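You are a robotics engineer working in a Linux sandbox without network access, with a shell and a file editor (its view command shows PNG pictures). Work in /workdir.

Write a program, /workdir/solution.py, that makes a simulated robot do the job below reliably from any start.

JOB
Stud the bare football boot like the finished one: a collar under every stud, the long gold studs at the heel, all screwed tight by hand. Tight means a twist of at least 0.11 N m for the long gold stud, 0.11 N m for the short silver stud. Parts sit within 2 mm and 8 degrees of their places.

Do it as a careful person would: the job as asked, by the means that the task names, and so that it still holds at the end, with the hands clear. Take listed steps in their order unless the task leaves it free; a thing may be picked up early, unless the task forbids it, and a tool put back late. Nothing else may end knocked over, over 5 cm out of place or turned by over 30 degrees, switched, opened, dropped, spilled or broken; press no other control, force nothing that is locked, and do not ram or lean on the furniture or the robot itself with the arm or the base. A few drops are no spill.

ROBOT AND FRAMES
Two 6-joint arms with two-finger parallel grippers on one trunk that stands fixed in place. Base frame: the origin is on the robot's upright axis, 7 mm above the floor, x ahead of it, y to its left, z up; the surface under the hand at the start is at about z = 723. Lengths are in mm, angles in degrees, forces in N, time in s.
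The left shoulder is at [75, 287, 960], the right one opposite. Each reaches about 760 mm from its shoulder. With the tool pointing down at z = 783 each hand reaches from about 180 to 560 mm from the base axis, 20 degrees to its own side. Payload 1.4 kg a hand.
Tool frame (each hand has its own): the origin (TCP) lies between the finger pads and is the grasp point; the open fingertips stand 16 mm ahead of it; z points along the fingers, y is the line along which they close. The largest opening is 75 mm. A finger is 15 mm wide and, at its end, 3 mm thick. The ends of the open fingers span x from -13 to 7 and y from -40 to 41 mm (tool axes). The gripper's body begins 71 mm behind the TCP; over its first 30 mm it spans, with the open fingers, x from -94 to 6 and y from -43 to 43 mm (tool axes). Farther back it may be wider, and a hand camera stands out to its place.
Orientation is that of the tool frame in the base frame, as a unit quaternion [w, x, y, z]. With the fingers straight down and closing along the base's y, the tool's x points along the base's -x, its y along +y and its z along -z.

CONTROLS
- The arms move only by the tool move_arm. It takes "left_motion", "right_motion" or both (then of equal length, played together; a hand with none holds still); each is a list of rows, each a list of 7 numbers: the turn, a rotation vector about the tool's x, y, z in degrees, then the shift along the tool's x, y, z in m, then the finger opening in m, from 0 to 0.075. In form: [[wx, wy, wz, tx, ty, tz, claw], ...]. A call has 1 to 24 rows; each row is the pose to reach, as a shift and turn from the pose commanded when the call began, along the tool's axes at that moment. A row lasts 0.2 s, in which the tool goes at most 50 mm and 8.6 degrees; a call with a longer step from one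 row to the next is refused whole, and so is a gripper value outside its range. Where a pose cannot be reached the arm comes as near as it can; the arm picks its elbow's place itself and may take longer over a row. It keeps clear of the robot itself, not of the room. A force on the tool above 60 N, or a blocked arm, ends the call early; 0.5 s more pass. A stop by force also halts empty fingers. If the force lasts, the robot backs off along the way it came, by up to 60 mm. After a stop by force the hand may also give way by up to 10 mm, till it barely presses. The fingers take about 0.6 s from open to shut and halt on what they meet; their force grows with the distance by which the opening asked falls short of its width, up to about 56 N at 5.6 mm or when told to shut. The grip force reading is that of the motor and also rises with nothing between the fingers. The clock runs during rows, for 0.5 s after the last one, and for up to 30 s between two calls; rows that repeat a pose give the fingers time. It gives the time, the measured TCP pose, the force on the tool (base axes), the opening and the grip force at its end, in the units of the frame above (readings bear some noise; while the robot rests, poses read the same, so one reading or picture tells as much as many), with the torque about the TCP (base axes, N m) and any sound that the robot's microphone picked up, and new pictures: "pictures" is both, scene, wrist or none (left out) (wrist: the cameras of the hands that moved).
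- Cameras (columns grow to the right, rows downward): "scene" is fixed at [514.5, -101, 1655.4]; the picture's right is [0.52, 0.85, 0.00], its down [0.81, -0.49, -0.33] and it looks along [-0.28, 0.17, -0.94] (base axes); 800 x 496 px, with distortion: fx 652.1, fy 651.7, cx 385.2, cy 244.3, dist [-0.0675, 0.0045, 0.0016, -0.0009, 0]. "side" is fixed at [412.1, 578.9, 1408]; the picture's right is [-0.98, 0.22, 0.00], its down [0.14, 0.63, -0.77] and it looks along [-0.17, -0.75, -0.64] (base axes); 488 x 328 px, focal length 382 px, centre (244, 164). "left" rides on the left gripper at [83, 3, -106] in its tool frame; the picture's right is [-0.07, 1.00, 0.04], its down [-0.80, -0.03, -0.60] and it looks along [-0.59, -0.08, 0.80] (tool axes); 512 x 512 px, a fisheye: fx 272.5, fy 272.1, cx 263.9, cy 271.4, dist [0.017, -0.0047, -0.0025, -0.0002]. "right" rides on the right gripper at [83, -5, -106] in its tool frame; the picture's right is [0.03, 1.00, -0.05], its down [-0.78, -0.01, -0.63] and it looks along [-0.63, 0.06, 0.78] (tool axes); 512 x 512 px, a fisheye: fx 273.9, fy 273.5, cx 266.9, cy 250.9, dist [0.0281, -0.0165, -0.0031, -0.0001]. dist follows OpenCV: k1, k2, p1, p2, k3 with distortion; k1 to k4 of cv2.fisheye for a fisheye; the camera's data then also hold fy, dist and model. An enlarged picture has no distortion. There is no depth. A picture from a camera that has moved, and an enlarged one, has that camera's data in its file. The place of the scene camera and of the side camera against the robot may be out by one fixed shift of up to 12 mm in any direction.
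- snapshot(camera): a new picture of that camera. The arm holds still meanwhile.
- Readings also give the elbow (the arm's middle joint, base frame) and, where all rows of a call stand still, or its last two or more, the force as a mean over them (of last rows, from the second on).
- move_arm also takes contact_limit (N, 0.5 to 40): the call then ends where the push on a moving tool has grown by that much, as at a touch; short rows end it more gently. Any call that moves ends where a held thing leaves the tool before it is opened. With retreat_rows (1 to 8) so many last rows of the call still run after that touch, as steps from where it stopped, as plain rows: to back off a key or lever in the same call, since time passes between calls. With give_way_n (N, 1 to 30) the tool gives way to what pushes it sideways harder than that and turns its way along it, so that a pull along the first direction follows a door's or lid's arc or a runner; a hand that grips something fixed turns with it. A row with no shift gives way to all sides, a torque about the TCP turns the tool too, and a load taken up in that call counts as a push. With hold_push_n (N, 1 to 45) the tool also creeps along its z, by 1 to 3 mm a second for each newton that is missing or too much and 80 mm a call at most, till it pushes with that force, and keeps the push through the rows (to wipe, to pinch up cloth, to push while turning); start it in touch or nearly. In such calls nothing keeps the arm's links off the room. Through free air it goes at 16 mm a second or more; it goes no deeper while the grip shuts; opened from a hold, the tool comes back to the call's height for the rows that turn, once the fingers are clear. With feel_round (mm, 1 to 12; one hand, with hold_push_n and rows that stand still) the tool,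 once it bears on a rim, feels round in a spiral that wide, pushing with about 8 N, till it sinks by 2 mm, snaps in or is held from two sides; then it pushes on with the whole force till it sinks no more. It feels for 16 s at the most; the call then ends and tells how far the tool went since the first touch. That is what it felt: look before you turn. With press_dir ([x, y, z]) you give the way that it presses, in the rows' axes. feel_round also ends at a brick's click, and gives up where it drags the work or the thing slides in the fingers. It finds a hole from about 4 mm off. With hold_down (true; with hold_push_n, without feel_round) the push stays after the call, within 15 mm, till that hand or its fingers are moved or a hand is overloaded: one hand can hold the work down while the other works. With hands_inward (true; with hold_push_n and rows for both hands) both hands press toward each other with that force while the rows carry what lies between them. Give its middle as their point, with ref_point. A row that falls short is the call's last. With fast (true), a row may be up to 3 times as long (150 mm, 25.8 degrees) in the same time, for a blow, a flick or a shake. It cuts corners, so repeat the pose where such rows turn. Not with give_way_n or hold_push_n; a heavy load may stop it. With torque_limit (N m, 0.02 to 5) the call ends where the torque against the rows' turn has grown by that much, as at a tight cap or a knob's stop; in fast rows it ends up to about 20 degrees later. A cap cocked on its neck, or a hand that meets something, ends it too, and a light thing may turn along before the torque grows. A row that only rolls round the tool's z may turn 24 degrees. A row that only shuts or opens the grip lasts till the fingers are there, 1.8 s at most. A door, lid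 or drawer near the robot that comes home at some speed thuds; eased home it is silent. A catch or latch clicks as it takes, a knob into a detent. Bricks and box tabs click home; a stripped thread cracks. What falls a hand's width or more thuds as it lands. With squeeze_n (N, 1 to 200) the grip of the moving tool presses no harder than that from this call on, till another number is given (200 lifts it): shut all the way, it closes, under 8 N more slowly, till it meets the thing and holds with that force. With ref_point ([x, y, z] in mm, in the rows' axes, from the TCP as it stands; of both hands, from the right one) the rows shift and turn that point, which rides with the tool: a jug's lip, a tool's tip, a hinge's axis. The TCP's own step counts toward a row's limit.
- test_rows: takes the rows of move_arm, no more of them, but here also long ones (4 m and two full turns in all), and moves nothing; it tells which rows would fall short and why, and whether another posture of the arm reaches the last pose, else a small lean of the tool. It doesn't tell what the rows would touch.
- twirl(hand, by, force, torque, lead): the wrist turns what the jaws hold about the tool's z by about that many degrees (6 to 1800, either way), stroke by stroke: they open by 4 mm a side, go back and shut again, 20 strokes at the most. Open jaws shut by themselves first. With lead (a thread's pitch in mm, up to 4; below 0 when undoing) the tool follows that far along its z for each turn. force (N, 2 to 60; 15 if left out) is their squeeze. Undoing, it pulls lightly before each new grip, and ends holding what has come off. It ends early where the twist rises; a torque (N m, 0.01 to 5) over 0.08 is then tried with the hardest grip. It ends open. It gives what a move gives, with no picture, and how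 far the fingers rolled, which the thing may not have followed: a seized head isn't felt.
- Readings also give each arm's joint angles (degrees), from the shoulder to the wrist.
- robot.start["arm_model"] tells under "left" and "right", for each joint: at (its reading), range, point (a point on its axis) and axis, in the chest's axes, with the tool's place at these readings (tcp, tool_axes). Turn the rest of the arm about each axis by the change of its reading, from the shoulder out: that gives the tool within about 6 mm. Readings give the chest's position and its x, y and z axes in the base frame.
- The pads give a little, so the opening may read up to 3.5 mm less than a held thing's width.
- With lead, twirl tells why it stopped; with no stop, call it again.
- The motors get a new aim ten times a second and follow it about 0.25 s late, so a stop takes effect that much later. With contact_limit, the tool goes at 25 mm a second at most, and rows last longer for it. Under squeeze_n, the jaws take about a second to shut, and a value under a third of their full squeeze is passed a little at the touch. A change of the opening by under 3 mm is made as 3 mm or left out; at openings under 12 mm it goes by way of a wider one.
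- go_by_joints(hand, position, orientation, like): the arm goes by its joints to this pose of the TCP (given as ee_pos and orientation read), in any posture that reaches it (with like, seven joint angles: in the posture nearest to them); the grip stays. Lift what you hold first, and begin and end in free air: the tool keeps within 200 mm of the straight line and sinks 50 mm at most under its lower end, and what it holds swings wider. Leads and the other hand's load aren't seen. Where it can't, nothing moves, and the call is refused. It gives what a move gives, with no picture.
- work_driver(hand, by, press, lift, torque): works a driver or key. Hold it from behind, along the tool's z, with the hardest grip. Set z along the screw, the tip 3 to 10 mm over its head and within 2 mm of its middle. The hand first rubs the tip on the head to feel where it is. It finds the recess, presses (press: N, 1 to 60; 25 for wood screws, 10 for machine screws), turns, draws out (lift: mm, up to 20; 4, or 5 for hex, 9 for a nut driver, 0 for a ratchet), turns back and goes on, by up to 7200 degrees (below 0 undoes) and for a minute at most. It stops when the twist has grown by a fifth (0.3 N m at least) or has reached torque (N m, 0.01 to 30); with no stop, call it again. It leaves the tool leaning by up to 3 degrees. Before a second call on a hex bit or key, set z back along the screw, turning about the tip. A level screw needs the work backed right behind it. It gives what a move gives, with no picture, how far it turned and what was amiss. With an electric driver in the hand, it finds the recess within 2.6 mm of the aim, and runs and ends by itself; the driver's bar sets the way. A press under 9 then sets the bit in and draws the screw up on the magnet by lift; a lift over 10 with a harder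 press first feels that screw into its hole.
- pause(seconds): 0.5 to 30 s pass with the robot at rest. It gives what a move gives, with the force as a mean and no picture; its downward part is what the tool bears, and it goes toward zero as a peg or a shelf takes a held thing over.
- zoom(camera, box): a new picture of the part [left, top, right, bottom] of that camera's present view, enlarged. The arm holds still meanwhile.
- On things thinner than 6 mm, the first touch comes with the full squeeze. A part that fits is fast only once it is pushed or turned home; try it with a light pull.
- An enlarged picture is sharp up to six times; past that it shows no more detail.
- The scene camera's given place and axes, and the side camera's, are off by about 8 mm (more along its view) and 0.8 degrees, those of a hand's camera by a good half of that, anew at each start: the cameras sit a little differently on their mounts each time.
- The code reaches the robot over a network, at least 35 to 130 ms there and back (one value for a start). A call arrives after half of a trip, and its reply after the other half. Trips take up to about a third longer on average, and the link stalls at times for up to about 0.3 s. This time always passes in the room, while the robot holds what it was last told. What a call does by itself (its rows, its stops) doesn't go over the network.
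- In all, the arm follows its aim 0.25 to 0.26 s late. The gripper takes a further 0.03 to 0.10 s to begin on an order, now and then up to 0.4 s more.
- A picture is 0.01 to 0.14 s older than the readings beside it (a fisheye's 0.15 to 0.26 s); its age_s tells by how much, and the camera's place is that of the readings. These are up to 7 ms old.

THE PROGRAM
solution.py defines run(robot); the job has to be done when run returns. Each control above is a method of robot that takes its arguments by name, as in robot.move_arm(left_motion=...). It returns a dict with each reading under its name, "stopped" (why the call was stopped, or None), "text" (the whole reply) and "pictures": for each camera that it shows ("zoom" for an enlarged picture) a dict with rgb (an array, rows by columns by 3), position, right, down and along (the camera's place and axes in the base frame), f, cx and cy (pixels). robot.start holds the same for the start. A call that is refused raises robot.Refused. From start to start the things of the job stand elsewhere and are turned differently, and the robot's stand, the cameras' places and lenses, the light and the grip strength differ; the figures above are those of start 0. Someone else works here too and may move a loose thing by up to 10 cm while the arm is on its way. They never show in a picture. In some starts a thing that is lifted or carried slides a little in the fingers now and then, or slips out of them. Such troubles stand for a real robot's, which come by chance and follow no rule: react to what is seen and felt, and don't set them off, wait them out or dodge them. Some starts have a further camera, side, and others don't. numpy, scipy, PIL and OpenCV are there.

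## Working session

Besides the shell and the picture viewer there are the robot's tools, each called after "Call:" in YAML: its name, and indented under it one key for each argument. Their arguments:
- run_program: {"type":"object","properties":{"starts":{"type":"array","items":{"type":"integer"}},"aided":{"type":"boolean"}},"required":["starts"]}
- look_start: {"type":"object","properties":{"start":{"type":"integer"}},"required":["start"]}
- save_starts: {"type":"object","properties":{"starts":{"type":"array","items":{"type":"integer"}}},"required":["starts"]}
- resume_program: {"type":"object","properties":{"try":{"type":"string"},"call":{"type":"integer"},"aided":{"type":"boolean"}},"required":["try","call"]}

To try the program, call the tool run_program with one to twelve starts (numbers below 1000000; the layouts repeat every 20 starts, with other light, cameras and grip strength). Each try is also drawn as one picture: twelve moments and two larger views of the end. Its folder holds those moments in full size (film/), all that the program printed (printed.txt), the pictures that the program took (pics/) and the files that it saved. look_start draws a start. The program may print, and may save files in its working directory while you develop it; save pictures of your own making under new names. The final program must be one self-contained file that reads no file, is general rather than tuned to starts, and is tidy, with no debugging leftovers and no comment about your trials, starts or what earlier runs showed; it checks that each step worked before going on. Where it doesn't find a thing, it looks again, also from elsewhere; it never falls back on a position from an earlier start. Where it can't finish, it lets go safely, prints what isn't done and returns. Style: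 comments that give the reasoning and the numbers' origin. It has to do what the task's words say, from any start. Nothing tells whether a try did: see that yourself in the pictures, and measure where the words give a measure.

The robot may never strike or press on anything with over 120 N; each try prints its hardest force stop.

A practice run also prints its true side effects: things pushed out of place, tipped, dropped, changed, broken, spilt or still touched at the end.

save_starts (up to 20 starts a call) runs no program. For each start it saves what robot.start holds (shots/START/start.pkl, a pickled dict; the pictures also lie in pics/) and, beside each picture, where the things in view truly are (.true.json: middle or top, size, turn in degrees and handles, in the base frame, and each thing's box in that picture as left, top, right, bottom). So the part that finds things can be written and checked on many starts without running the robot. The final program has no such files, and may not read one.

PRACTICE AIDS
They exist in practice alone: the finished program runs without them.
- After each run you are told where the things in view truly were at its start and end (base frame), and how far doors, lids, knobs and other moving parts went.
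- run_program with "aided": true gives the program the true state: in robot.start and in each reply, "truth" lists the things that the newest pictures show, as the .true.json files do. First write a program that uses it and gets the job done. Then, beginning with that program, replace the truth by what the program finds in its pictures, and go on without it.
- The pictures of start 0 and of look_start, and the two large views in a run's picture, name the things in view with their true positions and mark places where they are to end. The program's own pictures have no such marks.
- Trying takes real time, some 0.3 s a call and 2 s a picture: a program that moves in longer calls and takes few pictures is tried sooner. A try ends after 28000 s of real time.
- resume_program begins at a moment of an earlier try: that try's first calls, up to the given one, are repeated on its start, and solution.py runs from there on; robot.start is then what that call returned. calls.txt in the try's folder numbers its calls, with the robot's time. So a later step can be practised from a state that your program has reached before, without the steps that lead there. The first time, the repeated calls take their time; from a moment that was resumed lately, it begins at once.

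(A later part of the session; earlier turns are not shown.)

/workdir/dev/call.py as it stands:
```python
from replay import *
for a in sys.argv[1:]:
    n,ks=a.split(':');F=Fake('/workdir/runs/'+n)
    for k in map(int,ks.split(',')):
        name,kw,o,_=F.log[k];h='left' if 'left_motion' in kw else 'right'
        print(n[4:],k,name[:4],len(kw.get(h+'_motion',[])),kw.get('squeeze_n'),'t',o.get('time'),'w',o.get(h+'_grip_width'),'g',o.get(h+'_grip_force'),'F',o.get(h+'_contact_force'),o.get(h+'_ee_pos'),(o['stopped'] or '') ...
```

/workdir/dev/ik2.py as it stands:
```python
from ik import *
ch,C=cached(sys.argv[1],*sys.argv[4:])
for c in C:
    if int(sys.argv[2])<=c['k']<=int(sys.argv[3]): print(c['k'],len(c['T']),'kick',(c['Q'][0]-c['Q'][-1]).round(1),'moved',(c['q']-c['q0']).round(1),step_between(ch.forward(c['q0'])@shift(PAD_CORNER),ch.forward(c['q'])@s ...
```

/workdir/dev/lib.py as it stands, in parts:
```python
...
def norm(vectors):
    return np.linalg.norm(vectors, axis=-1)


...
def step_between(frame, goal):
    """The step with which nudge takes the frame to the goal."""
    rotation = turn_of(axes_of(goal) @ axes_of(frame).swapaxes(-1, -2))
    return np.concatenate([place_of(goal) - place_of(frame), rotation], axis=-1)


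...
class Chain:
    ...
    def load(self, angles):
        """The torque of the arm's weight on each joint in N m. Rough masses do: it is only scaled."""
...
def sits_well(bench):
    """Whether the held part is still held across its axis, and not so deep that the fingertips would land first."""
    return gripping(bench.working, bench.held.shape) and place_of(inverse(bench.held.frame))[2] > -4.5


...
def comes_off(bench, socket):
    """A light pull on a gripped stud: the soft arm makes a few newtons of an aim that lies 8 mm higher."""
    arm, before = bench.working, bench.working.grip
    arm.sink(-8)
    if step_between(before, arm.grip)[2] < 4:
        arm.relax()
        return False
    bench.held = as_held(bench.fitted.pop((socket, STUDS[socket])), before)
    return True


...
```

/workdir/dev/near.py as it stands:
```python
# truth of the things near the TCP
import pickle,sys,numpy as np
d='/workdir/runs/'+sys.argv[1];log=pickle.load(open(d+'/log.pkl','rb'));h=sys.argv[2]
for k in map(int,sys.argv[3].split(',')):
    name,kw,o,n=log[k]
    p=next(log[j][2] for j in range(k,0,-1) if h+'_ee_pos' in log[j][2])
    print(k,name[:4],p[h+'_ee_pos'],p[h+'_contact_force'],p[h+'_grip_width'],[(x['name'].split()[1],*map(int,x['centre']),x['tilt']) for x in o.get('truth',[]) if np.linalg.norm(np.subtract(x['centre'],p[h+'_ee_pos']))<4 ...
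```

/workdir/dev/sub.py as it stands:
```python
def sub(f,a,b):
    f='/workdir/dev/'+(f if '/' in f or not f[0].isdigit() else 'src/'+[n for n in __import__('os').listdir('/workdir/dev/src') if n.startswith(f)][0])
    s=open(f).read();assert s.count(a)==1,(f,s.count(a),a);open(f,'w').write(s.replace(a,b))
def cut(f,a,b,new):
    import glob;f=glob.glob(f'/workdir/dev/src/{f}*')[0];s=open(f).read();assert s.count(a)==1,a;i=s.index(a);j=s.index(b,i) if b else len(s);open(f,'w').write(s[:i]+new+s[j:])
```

```bash
cd /workdir && timeout 200 dev/py dev/ik2.py 042_start93 1607 1623 right | cut -c1-200; dev/py dev/call.py 042_start93:1621 | cut -c1-400; dev/py dev/call.py 042_start86:2246 | cut -c1-400; dev/py dev/near.py 042_start86 right 2237,2243,2245,2246
```

```text
1607 2 kick [ 0.  -3.   0.  -1.7  2.2 -0. ] moved [-0.1 -0.5  0.3 -0.6  0.1 -0. ] [2.5 1.  4. ] [ 42.  68.  53.  55. 115. -96.]
1608 7 kick [-0.   0.4 -0.8 -0.3 -0.8  1. ] moved [-0.   2.5 -2.9 -0.7 -1.3  0.5] [  4.7   8.1 -10.7] [ 42.  71.  50.  54. 114. -96.]
1612 2 kick [-0.   3.7 -0.   3.3  2.7  2. ] moved [-0.   0.5  0.1  1.6  0.4  0.1] [-5.6 -6.6 -4.5] 
1613 2 kick [ 0.  -2.7  0.  -0.8  2.3 -0. ] moved [ 0.   0.  -0.3 -0.2  0.1  0. ] [1.7 1.2 1.4] 
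1614 2 kick [-0.  -0.   0.  -0.   2.2  2.7] moved [ 0.   0.  -0.  -0.  -0.   0.8] [-0.5 -0.4 -0.1] 
1615 2 kick [-0.  -0.  -0.  -0.   2.4 -1.1] moved [-0.  -0.1 -1.3  0.5  0.  -0.1] [4.  3.3 6.8] 
1616 2 kick [-0.   4.  -0.   2.8  0.   0. ] moved [ 0.2  1.9 -3.9  2.2  0.3 -0. ] [2.9 3.9 1. ] 
1617 2 kick [-0.   3.5 -0.   2.7 -1.   2.5] moved [-0.   2.3 -3.7  2.1 -0.2  0.6] [ 0.5  0.5 -5.4] 
1618 6 kick [ 0.  -0.   0.  -0.9 -1.2 -0.2] moved [-0.  -0.3  1.1  0.4 -0.8  1.1] [-6.2 -3.1 -4.1] 
1619 2 kick [ 0.  -2.8  0.   2.3  3.6 -0. ] moved [-0.  -0.6  0.5 -0.2  0.9  0. ] [ 2.  -1.7  5.4] 
1620 2 kick [-0.   3.2 -0.   2.6 -1.1  0. ] moved [ 0.   0.7 -0.5  1.3 -0.2 -0. ] [-4.1 -2.9 -4.8] 
1621 1 kick [0. 0. 0. 0. 0. 0.] moved [ 0.  -0.3 -1.1 -0.1  0.4 -0. ] [5.6 3.9 8.6] 
1622 1 kick [0. 0. 0. 0. 0. 0.] moved [0. 0. 0. 0. 0. 0.] [0. 0. 0.] 
start93 1621 move 1 24 t 2095.3 w 0.0 g 0.1 F [0.5, 1.4, 0.1] [530.2, -21.5, 771.9]  []
start86 2246 move 1 12 t 3051.8 w 0.0 g 19.3 F [-1.6, -0.7, 0.1] [620.4, -105.5, 930.5] stopped in row 1  []
2237 move [616.2, -110.9, 920.7] [0.3, -0.5, -1.2] 11.7 [('collar', 618, -105, 894, 0), ('silver', 618, -105, 904, 0)] [(643, -72, 814, -81.0, 0)]
2243 zoom [614.7, -111.2, 920.1] [2.4, 0.1, 0.1] 30.8 [('collar', 618, -105, 894, 0), ('silver', 618, -105, 904, 0)] [(643, -72, 814, -81.0, 0)]
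2245 move [615.7, -109.7, 921.3] [-9.4, -1.9, -3.5] 30.8 [('collar', 618, -105, 894, 0), ('silver', 618, -105, 904, 0)] [(643, -72, 814, -81.0, 0)]
2246 move [620.4, -105.5, 930.5] [-1.6, -0.7, 0.1] 0.0 [('collar', 618, -105, 894, 0), ('silver', 618, -105, 904, 0)] [(643, -72, 814, -81.0, 0)]
```

```bash
cd /workdir && cat > dev/shut.py <<'EOF'
import sys,glob,pickle,numpy as np
for a in sys.argv[1:]:
    R=[];PZ=[]
    for d in sorted(glob.glob(f'/workdir/runs/{a}*')):
        log=pickle.load(open(d+'/log.pkl','rb'));last=None
        for k,(name,kw,o,n) in enumerate(log):
            if isinstance(o,str) or 'right_ee_pos' not in o: continue
            if name=='move_arm' and 'squeeze_n' in kw:
                h='left' if 'left_motion' in kw else 'right'
                R.append([int(d.split('start')[1]),k,o[h+'_joint angles'][3],kw[h+'_motion'][0][6]==0,np.linalg.norm(np.subtract(o[h+'_ee_pos'],last[h+'_ee_pos'])),o[h+'_joint angles'][3]-last[h+'_joint angles'][3],np.linalg.norm(last[h+'_contact_force'])])
            if name=='pause': PZ.append(max(np.linalg.norm(np.subtract(o[h+'_ee_pos'],last[h+'_ee_pos'])) for h in('left','right')))
            last=o
    R=np.array(R)
    for c in (1,0):
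      for lo,hi in((0,50),(50,60),(60,75),(75,200)):
        F=R[(R[:,3]==c)&(R[:,2]>lo)&(R[:,2]<=hi)];print(a,'close' if c else 'open',lo,hi,len(F),[(F[:,4]>t).sum() for t in(1.5,3,5,8)])
    print([tuple(r.round(1).tolist()) for r in R if r[4]>4])
    if PZ: print('pause',len(PZ),[(np.array(PZ)>t).sum() for t in(.5,1.5,3,5,8)])
EOF
timeout 280 dev/py dev/shut.py 038 042 | sed 's/np.int64//g; s/\.0,/,/g'; timeout 200 dev/py dev/ik2.py 042_start86 2238 2247 right | cut -c1-200
```

```text
038 close 0 50 38 [(11), (6), (1), (0)]
038 close 50 60 631 [(54), (12), (0), (0)]
038 close 60 75 418 [(19), (2), (0), (0)]
038 close 75 200 566 [(4), (0), (0), (0)]
038 open 0 50 62 [(20), (9), (5), (3)]
038 open 50 60 605 [(163), (67), (32), (10)]
038 open 60 75 414 [(96), (53), (15), (5)]
038 open 75 200 570 [(37), (10), (0), (0)]
[(57, 867, 52.4, 1, 4.2, -0.8, 9.1), (57, 1521, 49.9, 1, 4.3, -0.8, 11.2), (57, 1595, 49.3, 0, 5.5, -1.4, 15.2), (57, 1695, 48.6, 0, 5.8, -0.8, 11.7), (57, 2003, 62.3, 0, 7.2, 1, 8.3), (57, 2085, 62.2, 0, 7, 1.2, 11.9), (57, 2097, 62.3, 0, 6.3, 0.9, 8.3), (57, 2115, 61.6, 0, 5, -0.4, 13.3), (57, 2132, 61.5, 0, 8.3, -0.9, 12.2), (58, 622, 52.9, 0, 7.6, -0.4, 15.1), (58, 780, 57.3, 0, 5.9, -0.2, 13.9), (58, 882, 54.7, 0, 5.2, 0.8, 5.1), (58, 918, 53.7, 0, 7.7, -0.9, 12.4), (58, 959, 54.2, 0, 6.6, -0.4, 14.0), (58, 989, 54.2, 0, 4.8, -0.6, 12.4), (58, 1251, 49.7, 1, 4, -1.2, 12.4), (58, 1288, 51.2, 0, 4.4, -0.6, 14.2), (58, 1481, 54.9, 0, 4.1, 0.9, 6.9), (58, 1655, 55.2, 1, 4.2, -0.9, 12.4), (58, 2028, 64.8, 0, 5.1, -0.1, 11.2), (59, 481, 60.5, 0, 4.3, 0, 7.2), (59, 531, 60.7, 0, 4.1, 0, 8.9), (59, 537, 60.7, 0, 4.6, 0, 0.8), (59, 585, 60.1, 0, 7, -0.4, 14.0), (59, 605, 59.4, 0, 10.8, -0.8, 15.3), (59, 727, 60.4, 1, 4.2, 0.6, 9.8), (59, 779, 59.1, 0, 10.1, -0.8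, 14.1), (59, 862, 59.2, 0, 9.8, -0.4, 13.6), (59, 898, 59.2, 0, 7.1, -0.3, 13.7), (59, 915, 59.1, 0, 5.5, -0.3, 13.8), (59, 1139, 50.8, 0, 10.1, -0.1, 16.2), (59, 1187, 50, 0, 9.1, -0.4, 14.5), (59, 1200, 50.7, 0, 4.1, 0.6, 6.1), (59, 1226, 51.2, 0, 4.9, 0, 13.7), (59, 1251, 50.5, 0, 6.1, -0.1, 14.4), (59, 1295, 50.4, 0, 5.3, -0.1, 14.5), (59, 1314, 50.7, 0, 6, 0, 13.5), (59, 1332, 51.1, 0, 8.9, -0.7, 15.1), (59, 1617, 56.5, 0, 7.8, -0.7, 14.1), (59, 1634, 57.1, 0, 6.6, -0.3, 14.3), (59, 1651, 56.2, 0, 5.7, -0.3, 12.9), (66, 600, 42.4, 0, 10.7, -0.3, 17.8), (66, 658, 43.7, 0, 9.6, -0.5, 16.8), (66, 674, 43, 0, 4.9, -0.2, 16.4), (66, 918, 57.8, 0, 4.2, 0, 5.1), (66, 924, 57.4, 0, 4.6, -0.1, 1.6), (66, 1016, 57.7, 0, 4.2, 0, 4.2), (66, 1035, 57.9, 0, 5.5, 0, 2.3), (66, 1047, 57.9, 0, 4.7, -0.1, 1.4), (66, 1257, 62.7, 0, 4.8, 0, 8.3), (66, 1300, 62.4, 0, 5, 0, 5.5), (66, 1374, 60.7, 0, 8.6, -0.3, 15.7), (66, 1393, 60.2, 0, 10.2, -0.8, 15.4), (66, 1510, 59.4, 1, 4.7, -0.9, 6.2), (66, 1682, 54.5, 0, 10, -0.8, 14.2), (66, 1853, 54.9, 0, 8.1, -0.3, 15.2), (66, 2132, 50.8, 0, 7.4, -0.8, 13.8), (66, 2214, 51.4, 0, 6.4, -0.2, 15.5), (66, 2262, 51.2, 0, 8.2, -0.4, 15.4), (66, 2280, 50.1, 0, 6.3, -1.5, 14.4), (66, 2603, 53.6, 0, 5.6, 0, 14.7), (66, 2620, 53.5, 0, 6, -1.4, 14.2), (67, 575, 67.3, 0, 4.5, -0.2, 11.5), (67, 593, 67.7, 0, 8.6, -0.1, 13.4), (67, 843, 55.2, 0, 4.3, -1.2, 11.6), (67, 1127, 53.2, 0, 6.2, -0.9, 12.7), (67, 1421, 57.4, 0, 7, -0.6, 11.5), (81, 396, 129.8, 0, 4.1, -0.5, 3.9), (84, 395, 62.8, 0, 4, 0.7, 3.1), (84, 510, 62.8, 0, 4.8, -0.6, 12.0), (84, 594, 64.7, 0, 4.2, 0.7, 0.2), (85, 704, 76.1, 0, 4.9, -0.7, 10.5), (85, 1651, 67.3, 0, 4.2, -0.8, 9.1), (86, 514, 42.2, 0, 4.1, 0.1, 9.8), (86, 525, 40, 1, 6.2, -0.9, 13.3), (86, 965, 55.9, 1, 5, -0.7, 12.8), (86, 1040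, 58.7, 0, 4.8, 0, 2.4), (86, 1125, 58.8, 0, 5.1, 0, 1.7), (86, 1155, 57, 0, 8.2, -0.3, 15.1), (86, 1172, 57.4, 0, 11.8, -0.5, 15.2), (86, 1386, 62.8, 0, 4.1, 0, 0.7), (86, 1468, 62.4, 0, 6, -0.2, 13.7), (86, 1479, 63.2, 0, 4.3, 0, 2.6), (86, 1517, 63.3, 0, 4.5, 0, 10.3), (86, 1549, 63.8, 0, 6, 0, 3.5), (86, 1596, 62.6, 0, 7.6, -0.5, 14.2), (86, 1613, 62.9, 0, 10.3, -0.2, 14.4), (86, 1645, 62.5, 0, 6.9, 0, 12.0), (86, 1727, 55, 0, 4.2, -0.1, 2.6), (86, 1776, 55.8, 1, 4.7, 0.7, 3.3), (86, 1947, 53.9, 0, 4.3, -0.6, 15.4)]
042 close 0 50 82 [(10), (5), (2), (1)]
042 close 50 60 693 [(50), (15), (3), (1)]
042 close 60 75 512 [(19), (2), (1), (0)]
042 close 75 200 573 [(7), (0), (0), (0)]
042 open 0 50 58 [(28), (10), (5), (1)]
042 open 50 60 688 [(177), (91), (26), (2)]
042 open 60 75 563 [(97), (33), (16), (3)]
042 open 75 200 550 [(19), (5), (0), (0)]
[(101, 599, 62.6, 0, 5.9, 0.9, 3.6), (101, 660, 61.3, 0, 5.9, -0.4, 11.2), (104, 625, 62.9, 0, 5.3, -0.6, 11.8), (104, 1209, 87.7, 0, 4.6, -0.2, 9.2), (107, 672, 67.6, 0, 6.1, -0.7, 12.0), (107, 693, 68.3, 0, 6.8, -0.2, 11.7), (107, 711, 67.5, 0, 5.3, -0.3, 12.2), (107, 978, 54.7, 0, 4.1, -0.9, 13.2), (107, 1262, 50.6, 0, 4.1, -1.5, 11.8), (107, 1563, 57, 0, 4.5, -0.4, 11.7), (109, 510, 86.6, 0, 4.7, -0.5, 8.0), (118, 544, 53.3, 0, 4, -0.2, 1.8), (118, 655, 51.8, 0, 7.3, -0.1, 15.5), (118, 875, 55.9, 0, 5.9, -0.8, 12.2), (118, 1326, 54.7, 0, 6, -0.9, 13.2), (118, 1354, 54.8, 0, 5.4, -1, 11.9), (118, 1588, 63.5, 0, 6.5, -0.1, 11.6), (119, 780, 59.3, 0, 11.7, -0.4, 13.4), (119, 799, 59, 0, 9.7, -0.6, 13.6), (119, 1103, 58.7, 0, 5.3, 0, 13.9), (119, 1382, 50.2, 0, 4.1, -0.1, 13.6), (119, 1615, 48.8, 0, 7.3, -1.4, 14.7), (119, 1794, 56.1, 0, 4.1, 0, 7.7), (119, 1948, 56.4, 0, 7.8, -0.1, 13.4), (119, 2226, 54.2, 0, 4.4, -0.4, 11.8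), (119, 2514, 56.6, 0, 5.9, -0.8, 12.7), (119, 2544, 55.8, 0, 4.1, -0.6, 12.2), (86, 627, 45.3, 1, 4.8, 0.7, 12.3), (86, 696, 42.2, 0, 5.2, -0.1, 2.7), (86, 709, 40.6, 1, 6.2, -1.1, 4.9), (86, 713, 43.4, 0, 5.1, -0.1, 2.6), (86, 831, 40.5, 0, 7.2, -0.5, 16.1), (86, 849, 39.7, 0, 9.6, -1.6, 16.4), (86, 904, 71.3, 0, 4.1, -0.7, 5.5), (86, 1018, 57.1, 0, 4.3, 0, 1.0), (86, 1060, 57.3, 0, 4.7, 0, 1.5), (86, 1082, 57.3, 0, 4.6, 0, 4.7), (86, 1140, 57.2, 0, 5, 0, 5.8), (86, 1156, 58.6, 0, 4.8, 0, 1.2), (86, 1175, 57.8, 0, 6.4, 0, 0.8), (86, 1246, 55.7, 0, 5, -0.2, 15.1), (86, 1412, 62.6, 0, 4.4, 0, 1.3), (86, 1559, 63.2, 0, 5.2, 0.1, 6.6), (86, 1616, 61.2, 0, 10.5, -0.1, 13.5), (86, 1637, 61.7, 0, 10.9, -0.1, 14.5), (86, 1656, 62.2, 0, 9, -0.3, 12.8), (86, 1853, 55.3, 0, 5, 0, 11.3), (86, 1901, 54.1, 1, 5.8, -1, 7.2), (86, 1957, 55.6, 0, 4.5, 0, 2.0), (86, 2034, 54.2, 0, 5, 0.7, 6.9), (86, 2042, 55.4, 0, 4.2, 0, 12.1), (86, 2098, 55.1, 0, 5.6, -0.2, 15.0), (86, 2116, 54, 0, 5.7, -0.3, 14.9), (86, 2246, 52.6, 1, 11.2, -1.2, 10.2), (86, 2332, 51.8, 0, 4.3, 0.7, 1.4), (86, 2355, 50, 1, 4.4, -0.7, 8.6), (86, 2580, 51.2, 0, 5.6, -0.7, 14.9), (86, 2601, 50.3, 0, 7.7, -1.4, 15.0), (86, 3006, 53.7, 0, 7.4, -1.2, 14.1), (88, 535, 53.2, 0, 5.8, -1.3, 11.3), (88, 811, 58.4, 0, 4.8, -0.3, 10.6), (88, 1147, 63, 0, 4, -0.4, 11.5), (88, 1396, 74, 0, 4.7, -0.3, 10.1), (93, 595, 56.2, 1, 4.4, 0.7, 2.9), (93, 835, 54.3, 0, 7, -1, 15.3), (93, 948, 56.3, 1, 4.6, -0.8, 10.6), (93, 995, 57.9, 0, 5.3, 0.1, 4.2), (93, 1410, 63.4, 0, 5.3, 0, 1.0), (93, 1575, 63, 0, 7.5, -0.1, 13.2), (93, 1621, 40.7, 1, 10.7, -1.1, 10.8), (93, 1834, 61.5, 1, 5.2, -0.9, 9.2), (93, 2195, 56.9, 0, 6.6, 1, 6.2), (93, 2578, 52.5, 1, 5.1, 1.2, 8.8), (93, 2658, 51.6, 0, 4.6, 0.8, 2.1), (96, 689, 56.2, 0, 6.9, -0.2, 14.3), (96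, 707, 56.7, 0, 6.7, -0.4, 14.9), (96, 726, 56.9, 0, 7.7, -0.2, 13.7), (96, 1103, 62.1, 0, 7.3, -0.7, 12.4), (96, 1122, 61.4, 0, 5.7, -0.9, 12.6), (96, 1141, 62.4, 0, 4.2, -0.1, 11.8), (96, 1266, 56.9, 1, 4, -0.7, 8.7), (96, 1296, 58.6, 0, 5.7, 0.8, 2.9), (96, 1461, 57.8, 0, 5.3, -0.8, 12.9), (96, 1481, 57.9, 0, 6.2, -0.4, 13.9), (96, 1732, 56.7, 0, 4.4, -2.1, 12.2), (96, 2248, 73.7, 0, 5.3, -0.7, 9.7)]
pause 3263 [(161), (29), (5), (1), (0)]
2238 13 kick [ -8.2  -3.    3.5  -3.3 -41.4 -50.6] moved [ 9.6  0.1 -0.1  0.2 45.4 53.6] [-2.6 -0.3 -2.6] [ 24.  51.  52.  41. 111.  24.]
2239 1 kick [0. 0. 0. 0. 0. 0.] moved [ 0.1 -0.  -0.  -0.   0.  -0. ] [-0.1  0.5  0.1] [ 24.  51.  52.  41. 111.  24.]
2240 13 kick [ 8.1 -2.6  2.4 -2.4 42.2 51.5] moved [ -9.6  -0.4   0.8  -0.4 -45.1 -53.9] [ 1.3 -0.8  1.7] 
2244 2 kick [-0.   3.  -0.  -3.  -2.1 -0. ] moved [ 0.  -0.1  0.9 -1.3 -0.4  0.1] [ 0.7  1.6 -2.4] 
2245 2 kick [ 0.  -3.1 -0.  -1.9 -0.  -0. ] moved [ 0.  -0.3 -0.1  0.1  0.   0. ] [0.4 0.3 3.9] 
2246 1 kick [0. 0. 0. 0. 0. 0.] moved [ 0.1 -0.  -1.2 -0.5 -0.7  0.1] [5.  4.5 9.4] 
```

```bash
cd /workdir && cat > /tmp/ed.py <<'EOF'
from sub import *
sub('85','[2] > -4.5','[2] > -2.4')
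sub('90','if step_between(before, arm.grip)[2] < 4:','if step_between(before, arm.grip)[2] < 3:  # the pads and the gears give by up to 2 mm')
EOF
dev/py /tmp/ed.py; sed -n 40,200p dev/src/10_*; cat dev/src/20_* dev/src/30_* | grep -v '#P '
```

```text
    """The rotation vector of a rotation matrix."""
    flat = np.array(matrix).reshape(-1, 3, 3)
    return np.degrees(Rotation.from_matrix(flat).as_rotvec()).reshape(matrix.shape[:-1])


def yaw_of(vectors):
    return np.degrees(np.arctan2(vectors[..., 1], vectors[..., 0]))


def pose(rotation=np.eye(3), position=(0, 0, 0)):
    rotation, position = np.asarray(rotation), np.asarray(position)
    result = np.zeros(np.broadcast_shapes(rotation.shape[:-2], position.shape[:-1]) + (4, 4))
    result[..., :3, :3], result[..., :3, 3], result[..., 3, 3] = rotation, position, 1
    return result


def shift(vector):
    return pose(position=vector)


def place_of(frame):
    return frame[..., :3, 3]


def axes_of(frame):
    return frame[..., :3, :3]


def inverse(frame):
    return np.linalg.inv(frame)


def carry(frame, points):
    """Points given in the frame, in the axes that the frame itself is given in."""
    points = np.asarray(points, float)
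    origin = place_of(frame) if points.ndim == 1 else place_of(frame)[..., None, :]
    return points @ axes_of(frame).swapaxes(-1, -2) + origin


def nudge(frame, step):
    """The frame shifted by step[:3] and turned about its own origin by step[3:]."""
    step = np.asarray(step, float)
    return pose(turn(step[..., 3:]) @ axes_of(frame), place_of(frame) + step[..., :3])


def step_between(frame, goal):
    """The step with which nudge takes the frame to the goal."""
    rotation = turn_of(axes_of(goal) @ axes_of(frame).swapaxes(-1, -2))
    return np.concatenate([place_of(goal) - place_of(frame), rotation], axis=-1)


def refine(misfit, prior, spread, start=None, rounds=4):
    """Robust least squares with a Gaussian prior: gives the best values and their covariance.

    misfit maps rows of values to rows of errors in standard deviations. Errors far beyond the
    usual ones count less and less, so that a wrong match does not drag the answer along.
    """
    values = np.array(prior if start is None else start, float)
    stiffness = np.linalg.inv(spread)
    probes = np.vstack([np.zeros(len(values)), 1e-4 * np.eye(len(values))])
    for _ in range(rounds):
        errors = misfit(values + probes)
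        slope, error = (errors[1:] - errors[0]).T / 1e-4, errors[0]
        step = np.zeros(len(values))
        for _ in range(4):
            left = error + slope @ step
            weight = 1 / (1 + (left / max(2.0, 2 * np.median(np.abs(left)))) ** 2)
            normal = stiffness + slope.T @ (slope * weight[:, None])
            step = -np.linalg.solve(normal, stiffness @ (values - prior) + slope.T @ (weight * error))
        values += step
    spread = np.linalg.inv(normal)
    return values, (spread + spread.T) / 2


# ---------------------------------------------------------------------------------------------
# The work as a model. The board's frame has its origin in the middle of the board's top, X away
# from the robot and Y to its left. All things share one size factor, which is measured anew
# each time; lengths in this frame are those of a board 620 mm long. The figures come from
# photogrammetry with the hand cameras.
# ---------------------------------------------------------------------------------------------


class Solid:
    """A convex body: its faces hide things, and its edges are what a picture shows of it."""

    def __init__(self, corners):
        hull = ConvexHull(corners)
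        face, corner = np.nonzero(hull.neighbors > np.arange(len(hull.neighbors))[:, None])
        sides = hull.equations[np.c_[face, hull.neighbors[face, corner]]]
        flatness = (sides[:, 0, :3] * sides[:, 1, :3]).sum(1)
        real = flatness < 0.99999
        self.ends = hull.points[hull.simplices[face[:, None], (corner[:, None] + [1, 2]) % 3]][real]
        self.sides, self.sharp = sides[real], flatness[real] < 0.87
        self.planes = np.unique(hull.equations.round(5), axis=0)

    def edges(self, eye, spacing, creases):
        """Evenly spread points on the edges that the eye sees, and the way outward across them."""
        facing = self.sides @ np.r_[eye, 1] > 0
        seen = (facing[:, 0] != facing[:, 1]) | (facing.all(1) & self.sharp & creases)
        start, along = self.ends[seen, 0], self.ends[seen, 1] - self.ends[seen, 0]
        across = np.cross(along, unit(start - eye))
        across[(across * self.sides[seen, :, :3].sum(1)).sum(1) < 0] *= -1
        marks = np.r_[0, np.cumsum(norm(across))]
        spots = np.arange(spacing / 2, marks[-1], spacing)
        edge = np.searchsorted(marks, spots) - 1
        share = (spots - marks[edge]) / norm(across[edge])
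        return start[edge] + share[:, None] * along[edge], unit(across[edge])

    def hides(self, eye, points, grown):
        """Which points' lines of sight pass through the body, once it has grown by so much."""
        near = points @ self.planes[:, :3].T + self.planes[:, 3] - grown
        rise = self.planes @ np.r_[eye, 1] - grown - near + 1e-12
        enter = np.where(rise < 0, -near / rise, 0).max(1)
        leave = np.where(rise > 0, -near / rise, 1).min(1)
        return np.maximum(enter, 0) < leave


def lathe(profile, sides=32):
    """A turned body about z from (radius, height) pairs; with six sides, a corner lies along x."""
    spokes = about(Z, np.arange(sides) * 360 / sides) @ X
    return Solid(np.vstack([radius * spokes + height * Z for radius, height in profile]))


def block(xs, ys, zs):
    return Solid(np.array(list(itertools.product(xs, ys, zs)), float))


class Shape:
    """Solids that make one thing. Its tone weighs red, green and blue so that it stands out
    bright; bare metal mirrors its surroundings and has none, but shows its creases."""

    def __init__(self, name, solids, tone=None, spacing=1.5):
        self.name, self.solids, self.tone, self.spacing = name, solids, tone, spacing
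        self.corners = np.unique(np.vstack([solid.ends.reshape(-1, 3) for solid in solids]), axis=0)
        self.bottom, self.top = self.corners[:, 2].min(), self.corners[:, 2].max()
        self.middle = (self.corners.min(0) + self.corners.max(0)) / 2
        self.radius = norm(self.corners - self.middle).max()


ORANGE, BRASS, DARK = np.float32([[1, -1.2, 0], [0.75, 0, -1], [-0.4, -0.4, -0.2]])
HEX_FLATS, HEX_CORNERS, HEX_LENGTH, THREAD_LENGTH = 12.1, 14.0, 7.8, 9.0


def stud_shape(name, height):
    """A stud stands along z; its origin lies in the face of the hexagon that meets the collar."""
    return Shape(name, [lathe([(HEX_CORNERS / 2, 0), (HEX_CORNERS / 2, HEX_LENGTH)], 6),
                        lathe([(5.5, 7), (5.98, HEX_LENGTH - 0.1), (5.05, height - 1.2), (4.5, height - 0.35), (3.7, height)]),
                        lathe([(1.55, -THREAD_LENGTH - 0.65), (2.35, -THREAD_LENGTH), (2.35, 1)])])


def finger_shapes(side):
    """A whole finger, and the outline of its tip with the rubber pad, about the pad's corner."""
    def solid(rows):
        return Solid(np.array([(x, side * y, z) for xs, ys, z in rows for x in xs for y in ys], float))

    whole = solid([((0, -13.5), (0, 3.2), 0.5), ((11, -59), (0, 12), -55)])
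    pad = solid([((0, -13.5), (0.1, 2), 0), ((1.5, -30.5), (0, 2), -20)])
    back = solid([((0, -13.5), (1.5, 2.5), 0.9), ((0, -13.5), (1.05, 3.0), 0), ((2.5, -13.5), (1.05, 5.4), -20)])
    return Shape("finger", [whole]), Shape("fingertip", [pad, back], DARK, 0.15)


GOLD, SILVER = stud_shape("long gold stud", 17.35), stud_shape("short silver stud", 12.55)
BORE = lathe([(5.0, -0.01), (5.0, 8.86)])  # only its rims show, on the collar's faces
COLLAR = Shape("collar", [lathe([(9.2, 0), (9.2, 4.0), (8.0, 8.85)]), BORE], ORANGE)
BUSH = Shape("bush", [lathe([(4.7, 0), (4.7, 3.5), (4.0, 4.1)])], BRASS, 0.8)
RACK_HOLE = Shape("hole", [lathe([(2.8, -0.01), (2.8, 0)])], DARK, 0.7)
FINGERS = {side: finger_shapes(side) for side in (1, -1)}

TABLE_Z = -8.7
SOCKETS = np.array([[72.9 + side * half, y, 149.1] for side in (1, -1)
                    for half, y in ((20.85, -52.0), (29.1, -173.8), (26.2, -221.95))])
SINK = 0.5  # a loose collar beds so far into its socket
FINISHED_SOCKETS = SOCKETS + 305.0 * Y
PEGS = np.array([[x, 14.3 + 53.2 * k, 6.0] for x in (-104.55, -51.35) for k in range(3)])
RACK_HOLES = np.array([[-82.5, -58.3 - 44.5 * k, 12.0] for k in range(6)])


class Thing:
    """A shape at a pose in the board's frame."""

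    def __init__(self, shape, frame):
        self.shape, self.frame = shape, frame

    @property
    def middle(self):
        return carry(self.frame, self.shape.middle)

    @property
    def axis(self):
        return self.frame[:3, 2]

    @property
    def waist(self):
        """The middle of what the fingers hold: of a stud's hexagon, or of a collar."""
        return carry(self.frame, 4.0 * Z)

    @property
    def corners(self):
        """Its outermost points. A stud bears on things 30 degrees round from the flats that show."""
        return carry(self.frame @ pose(about(Z, 30)), self.shape.corners)


# ---------------------------------------------------------------------------------------------
# Pictures: finding the model's edges in them
# ---------------------------------------------------------------------------------------------


class Picture:
    """A picture with its lens. Whoever takes it sets its frame (the camera in the board's frame)
    and its screens (things that may hide others)."""

    def __init__(self, data):
        self.rgb = cv2.GaussianBlur(np.float32(data["rgb"]), (0, 0), 0.7)
        self.size = np.array(self.rgb.shape[1::-1])
        self.focal = np.array([data["f"], data.get("fy", data["f"])])
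        self.centre = np.array([data["cx"], data["cy"]]) - 0.5  # the data count from a pixel's corner
        self.model, self.dist = data.get("model"), np.array(data.get("dist", np.zeros(5)), float)
        axes = np.array([data["right"], data["down"], data["along"]]).T
        self.reported = pose(turn(turn_of(axes)), data["position"])
        self.frame, self.screens = self.reported, []

    def pixels(self, points, frame=None):
        """Where points show, by OpenCV's lens models."""
        local = carry(inverse(self.frame if frame is None else frame), points)
        flat, depth, k = local[..., :2], local[..., 2:], self.dist
        if self.model == "fisheye":
            angle = np.arctan2(norm(flat)[..., None], depth)
            flat = unit(flat) * angle * np.polyval([k[3], k[2], k[1], k[0], 1], angle ** 2)
        else:
            flat = flat / np.maximum(depth, 1)
            square = (flat ** 2).sum(-1, keepdims=True)
            radial = np.polyval([k[4], k[1], k[0], 1], square)
            flat = flat * (radial + 2 * (flat @ k[[3, 2]])[..., None]) + square * k[[3, 2]]
        return flat * self.focal + self.centre

    def rays(self, pixels):
        """The directions in which pixels look."""
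        matrix = np.diag([*self.focal, 1])
        matrix[:2, 2] = self.centre
        undistort = cv2.fisheye.undistortPoints if self.model == "fisheye" else cv2.undistortPoints
        flat = undistort(np.array(pixels, float).reshape(-1, 1, 2), matrix, self.dist)[:, 0]
        return unit(np.c_[flat, np.ones(len(flat))]) @ axes_of(self.frame).T

    def grain(self, point):
        """Pixels to the millimetre at a point."""
        return self.focal[0] / norm(point - place_of(self.frame))

    def holds(self, points):
        """Which points are within the picture. A fisheye's is black beyond 63 degrees from its axis."""
        pixels, ahead = self.pixels(points), unit(points - place_of(self.frame)) @ self.frame[:3, 2]
        return ((pixels > 4) & (pixels < self.size - 5)).all(1) & (ahead > np.cos(np.radians(63)))

    def shows(self, points, owner=None):
        """Which points are in view. Their owner is not hidden by its own earlier likeness."""
        shown, eye = self.holds(points), place_of(self.frame)
        rays = unit(points - eye)
        for screen in self.screens:
            way = screen.middle - eye
            itself = owner and owner.shape is screen.shape and norm(owner.middle - screen.middle) < 11
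            if way @ way - (rays @ way).max() ** 2 < screen.shape.radius ** 2 and not itself:
                back = inverse(screen.frame)
                for solid in screen.shape.solids:
                    shown &= ~solid.hides(carry(back, eye), carry(back, points), 0.5)
        return shown

    def colours(self, pixels):
        flat = np.float32(pixels).reshape(-1, pixels.shape[-2], 2)
        found = cv2.remap(self.rgb, flat, None, cv2.INTER_LINEAR, borderMode=cv2.BORDER_REPLICATE)
        return found.reshape(pixels.shape[:-1] + (3,))

    def outline(self, thing, density=1, creases=False):
        """The thing's visible edges: points in its own frame, their pixels and the normals there."""
        shape, eye = thing.shape, carry(inverse(thing.frame), place_of(self.frame))
        creases = creases or shape.tone is None
        edges = [solid.edges(eye, shape.spacing / density, creases) for solid in shape.solids]
        points, across = map(np.vstack, zip(*edges))
        keep = self.shows(carry(thing.frame, points), thing)
        # In its own tone, a thing shows no edge against another part of itself.
        beyond = points if creases else points + 2 * shape.radius * unit(points - eye)
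        for solid in shape.solids:
            keep &= ~solid.hides(eye, beyond, -0.05)
        points, across = points[keep], across[keep]
        pixels = self.pixels(carry(thing.frame, points))
        along = self.pixels(carry(thing.frame, points + 0.01 * np.cross(across, unit(points - eye)))) - pixels
        return points, pixels, unit(np.c_[-along[:, 1], along[:, 0]])

    def edge_offsets(self, pixels, normals, reach, tone):
        """How far along each normal the best edge lies, to a fraction of a pixel; NaN for none."""
        steps = np.arange(-reach - 2, reach + 2.01, 0.25)
        profile = self.colours(pixels[:, None] + normals[:, None] * steps[:, None])
        fall, steps = profile[:, :-8] - profile[:, 8:], steps[4:-4]
        fall = norm(fall) if tone is None else fall @ tone
        peak = (fall / (1 + (steps / reach) ** 2)).argmax(1)
        height = fall[np.arange(len(peak)), peak]
        weight = np.maximum(fall - 0.6 * height[:, None], 1e-9) * (np.abs(steps - steps[peak, None]) < 2.5)
        found = (height > 4) & (np.abs(steps[peak]) < reach + 0.5)  # grain makes steps of 3 grey levels
        return np.where(found, weight @ steps / weight.sum(1), np.nan)

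    def best_match(self, things, radius):
        """Slides the outlines of the things (one thing, in several poses) over the picture by up
        to radius mm. Gives the share of the best outline that lies on edges, its thing and its shift."""
        outlines = [(thing, *self.outline(thing)[1:]) for thing in things]
        outlines = [outline for outline in outlines if len(outline[1]) >= 10]
        if not outlines:
            return 0.0, things[0], np.zeros(2)
        pixels, tone = np.vstack([outline[1] for outline in outlines]), things[0].shape.tone
        zoom = min(2.0, 48 / np.ptp(pixels, axis=0).max())  # coarse enough to forgive a pose 5 degrees out
        span = int(radius * self.grain(things[0].middle) * zoom) + 1
        corner = np.floor(pixels.min(0) - (span + 3) / zoom)
        size = (pixels.max(0) + (span + 3) / zoom - corner).astype(int) + 2
        patch = cv2.warpAffine(self.rgb, np.c_[np.eye(2), -corner], tuple(size), borderMode=cv2.BORDER_REPLICATE)
        patch = cv2.GaussianBlur(cv2.resize(patch, None, fx=zoom, fy=zoom, interpolation=cv2.INTER_AREA), (0, 0), 0.6)
        down, right = np.gradient(patch if tone is None else (patch @ tone)[..., None], axis=(0, 1))
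        strength = np.hypot(norm(down), norm(right))
        scale = cv2.dilate(strength, np.ones((3, 3))) + 2
        maps = []
        for cos, sin, _ in about(Z, np.arange(16) * 22.5) @ X:
            fall = -cos * right - sin * down
            agreement = (norm(fall) if tone is None else fall[..., 0]) - norm(cos * down - sin * right)
            maps.append(np.maximum(agreement, 0) / scale)
        windows = np.lib.stride_tricks.sliding_window_view(np.float32(maps), (2 * span + 1,) * 2, axis=(1, 2))
        best = (0.0, things[0], np.zeros(2))
        for thing, pixels, normals in outlines:
            columns, rows = np.rint((pixels - corner + 0.5) * zoom - 0.5 - span).astype(int).T
            ways = np.rint(np.degrees(np.arctan2(normals[:, 1], normals[:, 0])) / 22.5).astype(int) % 16
            scores = windows[ways, rows, columns].mean(0)
            if scores.max() > best[0]:
                row, column = np.unravel_index(scores.argmax(), scores.shape)
                best = (float(scores.max()), thing, (np.array([column, row]) - span) / zoom)
        return best

    def evidence(self, thing):
        """For how many mm of the thing's outline the picture has an edge of the same direction,
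        beyond the third that chance gives in a busy place."""
        _, pixels, normals = self.outline(thing, 3, creases=True)
        if not len(pixels):
            return 0.0
        step = max(1.0, 0.25 * self.grain(thing.middle))
        across, along = step * normals, step * normals @ [[0, 1], [-1, 0]]

        def change(at, way):
            return norm(self.colours(at + way) - self.colours(at - way))

        beside = (change(pixels + 2.5 * across, across) + change(pixels - 2.5 * across, across)) / 2
        found = change(pixels, across) > 2.5 + np.maximum(2 * change(pixels, along), beside)
        return (found - 0.3).sum() * thing.shape.spacing / 3

    def sight(self, thing, radius):
        """The pixel of a thing's middle, from its whole outline; None if it is not seen within radius mm."""
        _, pixels, normals = self.outline(thing)
        if len(pixels) < 15 or np.ptp(pixels, axis=0).min() < 2.5:
            return None
        moved = self.best_match([thing], radius)[2]
        reach = max(1.5, np.ptp(pixels, axis=0).max() / 30)
        offsets = self.edge_offsets(pixels + moved, normals, reach, thing.shape.tone)
        found = np.isfinite(offsets)
        if found.mean() < 0.6:
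            return None
        slopes = np.c_[normals, np.ones(len(normals))][found] * 6 / reach  # a shift, and a swelling by blur
        offsets = offsets[found] * 6 / reach
        fit, spread = refine(lambda rows: rows @ slopes.T - offsets, np.zeros(3),
                             np.diag([4, 4, 0.1]) * reach ** 2, rounds=2)
        if (np.abs(slopes @ fit - offsets) < 2.5).sum() < 0.6 * len(pixels) or np.trace(spread) > (reach / 6) ** 2:
            return None
        return self.pixels(thing.middle) + moved + fit[:2]

    def distance(self, collar, pixel):
        """How far off an upright collar is, by its width, if its middle shows at that pixel; None if a side is hidden."""
        points, pixels, normals = self.outline(collar, 4)
        way, middle = collar.middle - place_of(self.frame), self.pixels(collar.middle)
        across = unit(self.pixels(collar.middle + unit(np.cross(Z, way))) - middle)
        offsets = self.edge_offsets(pixels + pixel - middle, normals, max(1.5, 0.45 * self.grain(collar.middle)), None)
        outward = (pixels - middle) @ across
        flanks = np.isfinite(offsets) & (points[:, 2] > 0.3) & (points[:, 2] < COLLAR.top - 0.3)
        sides = [flanks & (sign * normals @ across > 0.9) & (sign * outward > 0.8 * np.abs(outward).max()) for sign in (1, -1)]
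        if min(side.sum() for side in sides) < 8:
            return None
        width = outward[sides[0]].mean() - outward[sides[1]].mean()
        return norm(way) * width / (width + sum(np.median(offsets[side]) for side in sides))

    def slid(self, thing, moved, plane):
        """The thing shifted within a plane (given by its normal) so that its image moves so far."""
        eye, ray = place_of(self.frame), self.rays(self.pixels(thing.middle) + moved)[0]
        goal = eye + ray * ((thing.middle - eye) @ plane) / (ray @ plane)
        return Thing(thing.shape, shift(goal - thing.middle) @ thing.frame)

    def orange_spots(self, redness):
        """The middles of the patches that have so many times as much red as green."""
        red, green, blue = np.moveaxis(self.rgb, 2, 0)
        mask = (red + 5 > redness * (green + 5)) & (red > 1.27 * redness * blue) & (red > 45)
        mask = cv2.morphologyEx(np.uint8(mask), cv2.MORPH_CLOSE, np.ones((3, 3)))
        _, _, stats, middles = cv2.connectedComponentsWithStats(mask)
        return middles[1:][stats[1:, cv2.CC_STAT_AREA] > 12]

    def corner_spots(self, grain):
        """The pixels round which edges run in all directions, the strongest first: not the straight
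        edges of board and rack, but any small thing."""
        down, right = np.gradient(cv2.GaussianBlur(np.sqrt(self.rgb), (0, 0), 0.5 * grain) * grain, axis=(0, 1))
        xx, xy, yy = (cv2.GaussianBlur((a * b).sum(2), (0, 0), 4.5 * grain)
                      for a, b in ((right, right), (right, down), (down, down)))
        weakest = (xx + yy) / 2 - np.hypot((xx - yy) / 2, xy)
        peaks = weakest == cv2.dilate(weakest, np.ones((2 * int(7 * grain) + 1,) * 2))
        rows, columns = np.nonzero(peaks & (weakest > 0.05))  # silver on the grey board gives 0.1 and more
        return np.c_[columns, rows][np.argsort(-weakest[rows, columns])]

    def fit(self, thing, doubt, axes=np.eye(3)):
        """The thing with its outline pulled onto the picture's edges. The doubt holds the standard
        deviations of its pose, as a shift along and a turn about the axes."""
        values, pivot = np.zeros(6), pose(axes, thing.waist)

        def frames(rows):
            return pivot @ nudge(pose(), rows) @ inverse(pivot) @ thing.frame

        for reach in np.array([0.8, 0.45, 0.25, 0.2]) * self.grain(thing.middle):
            points, pixels, normals = self.outline(Thing(thing.shape, frames(values)), 3)
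            if len(points) < 15:
                break
            offsets = self.edge_offsets(pixels, normals, max(1.2, reach), thing.shape.tone)
            found = np.isfinite(offsets)
            if found.sum() < 15:
                break

            def misfit(rows):
                across = ((self.pixels(carry(frames(rows), points)) - pixels) * normals).sum(-1)
                return (across - offsets)[:, found] / max(0.4, reach / 3)

            values = refine(misfit, np.zeros(6), np.diag(np.square(doubt, dtype=float)), values, rounds=2)[0]
        return Thing(thing.shape, frames(values))
```

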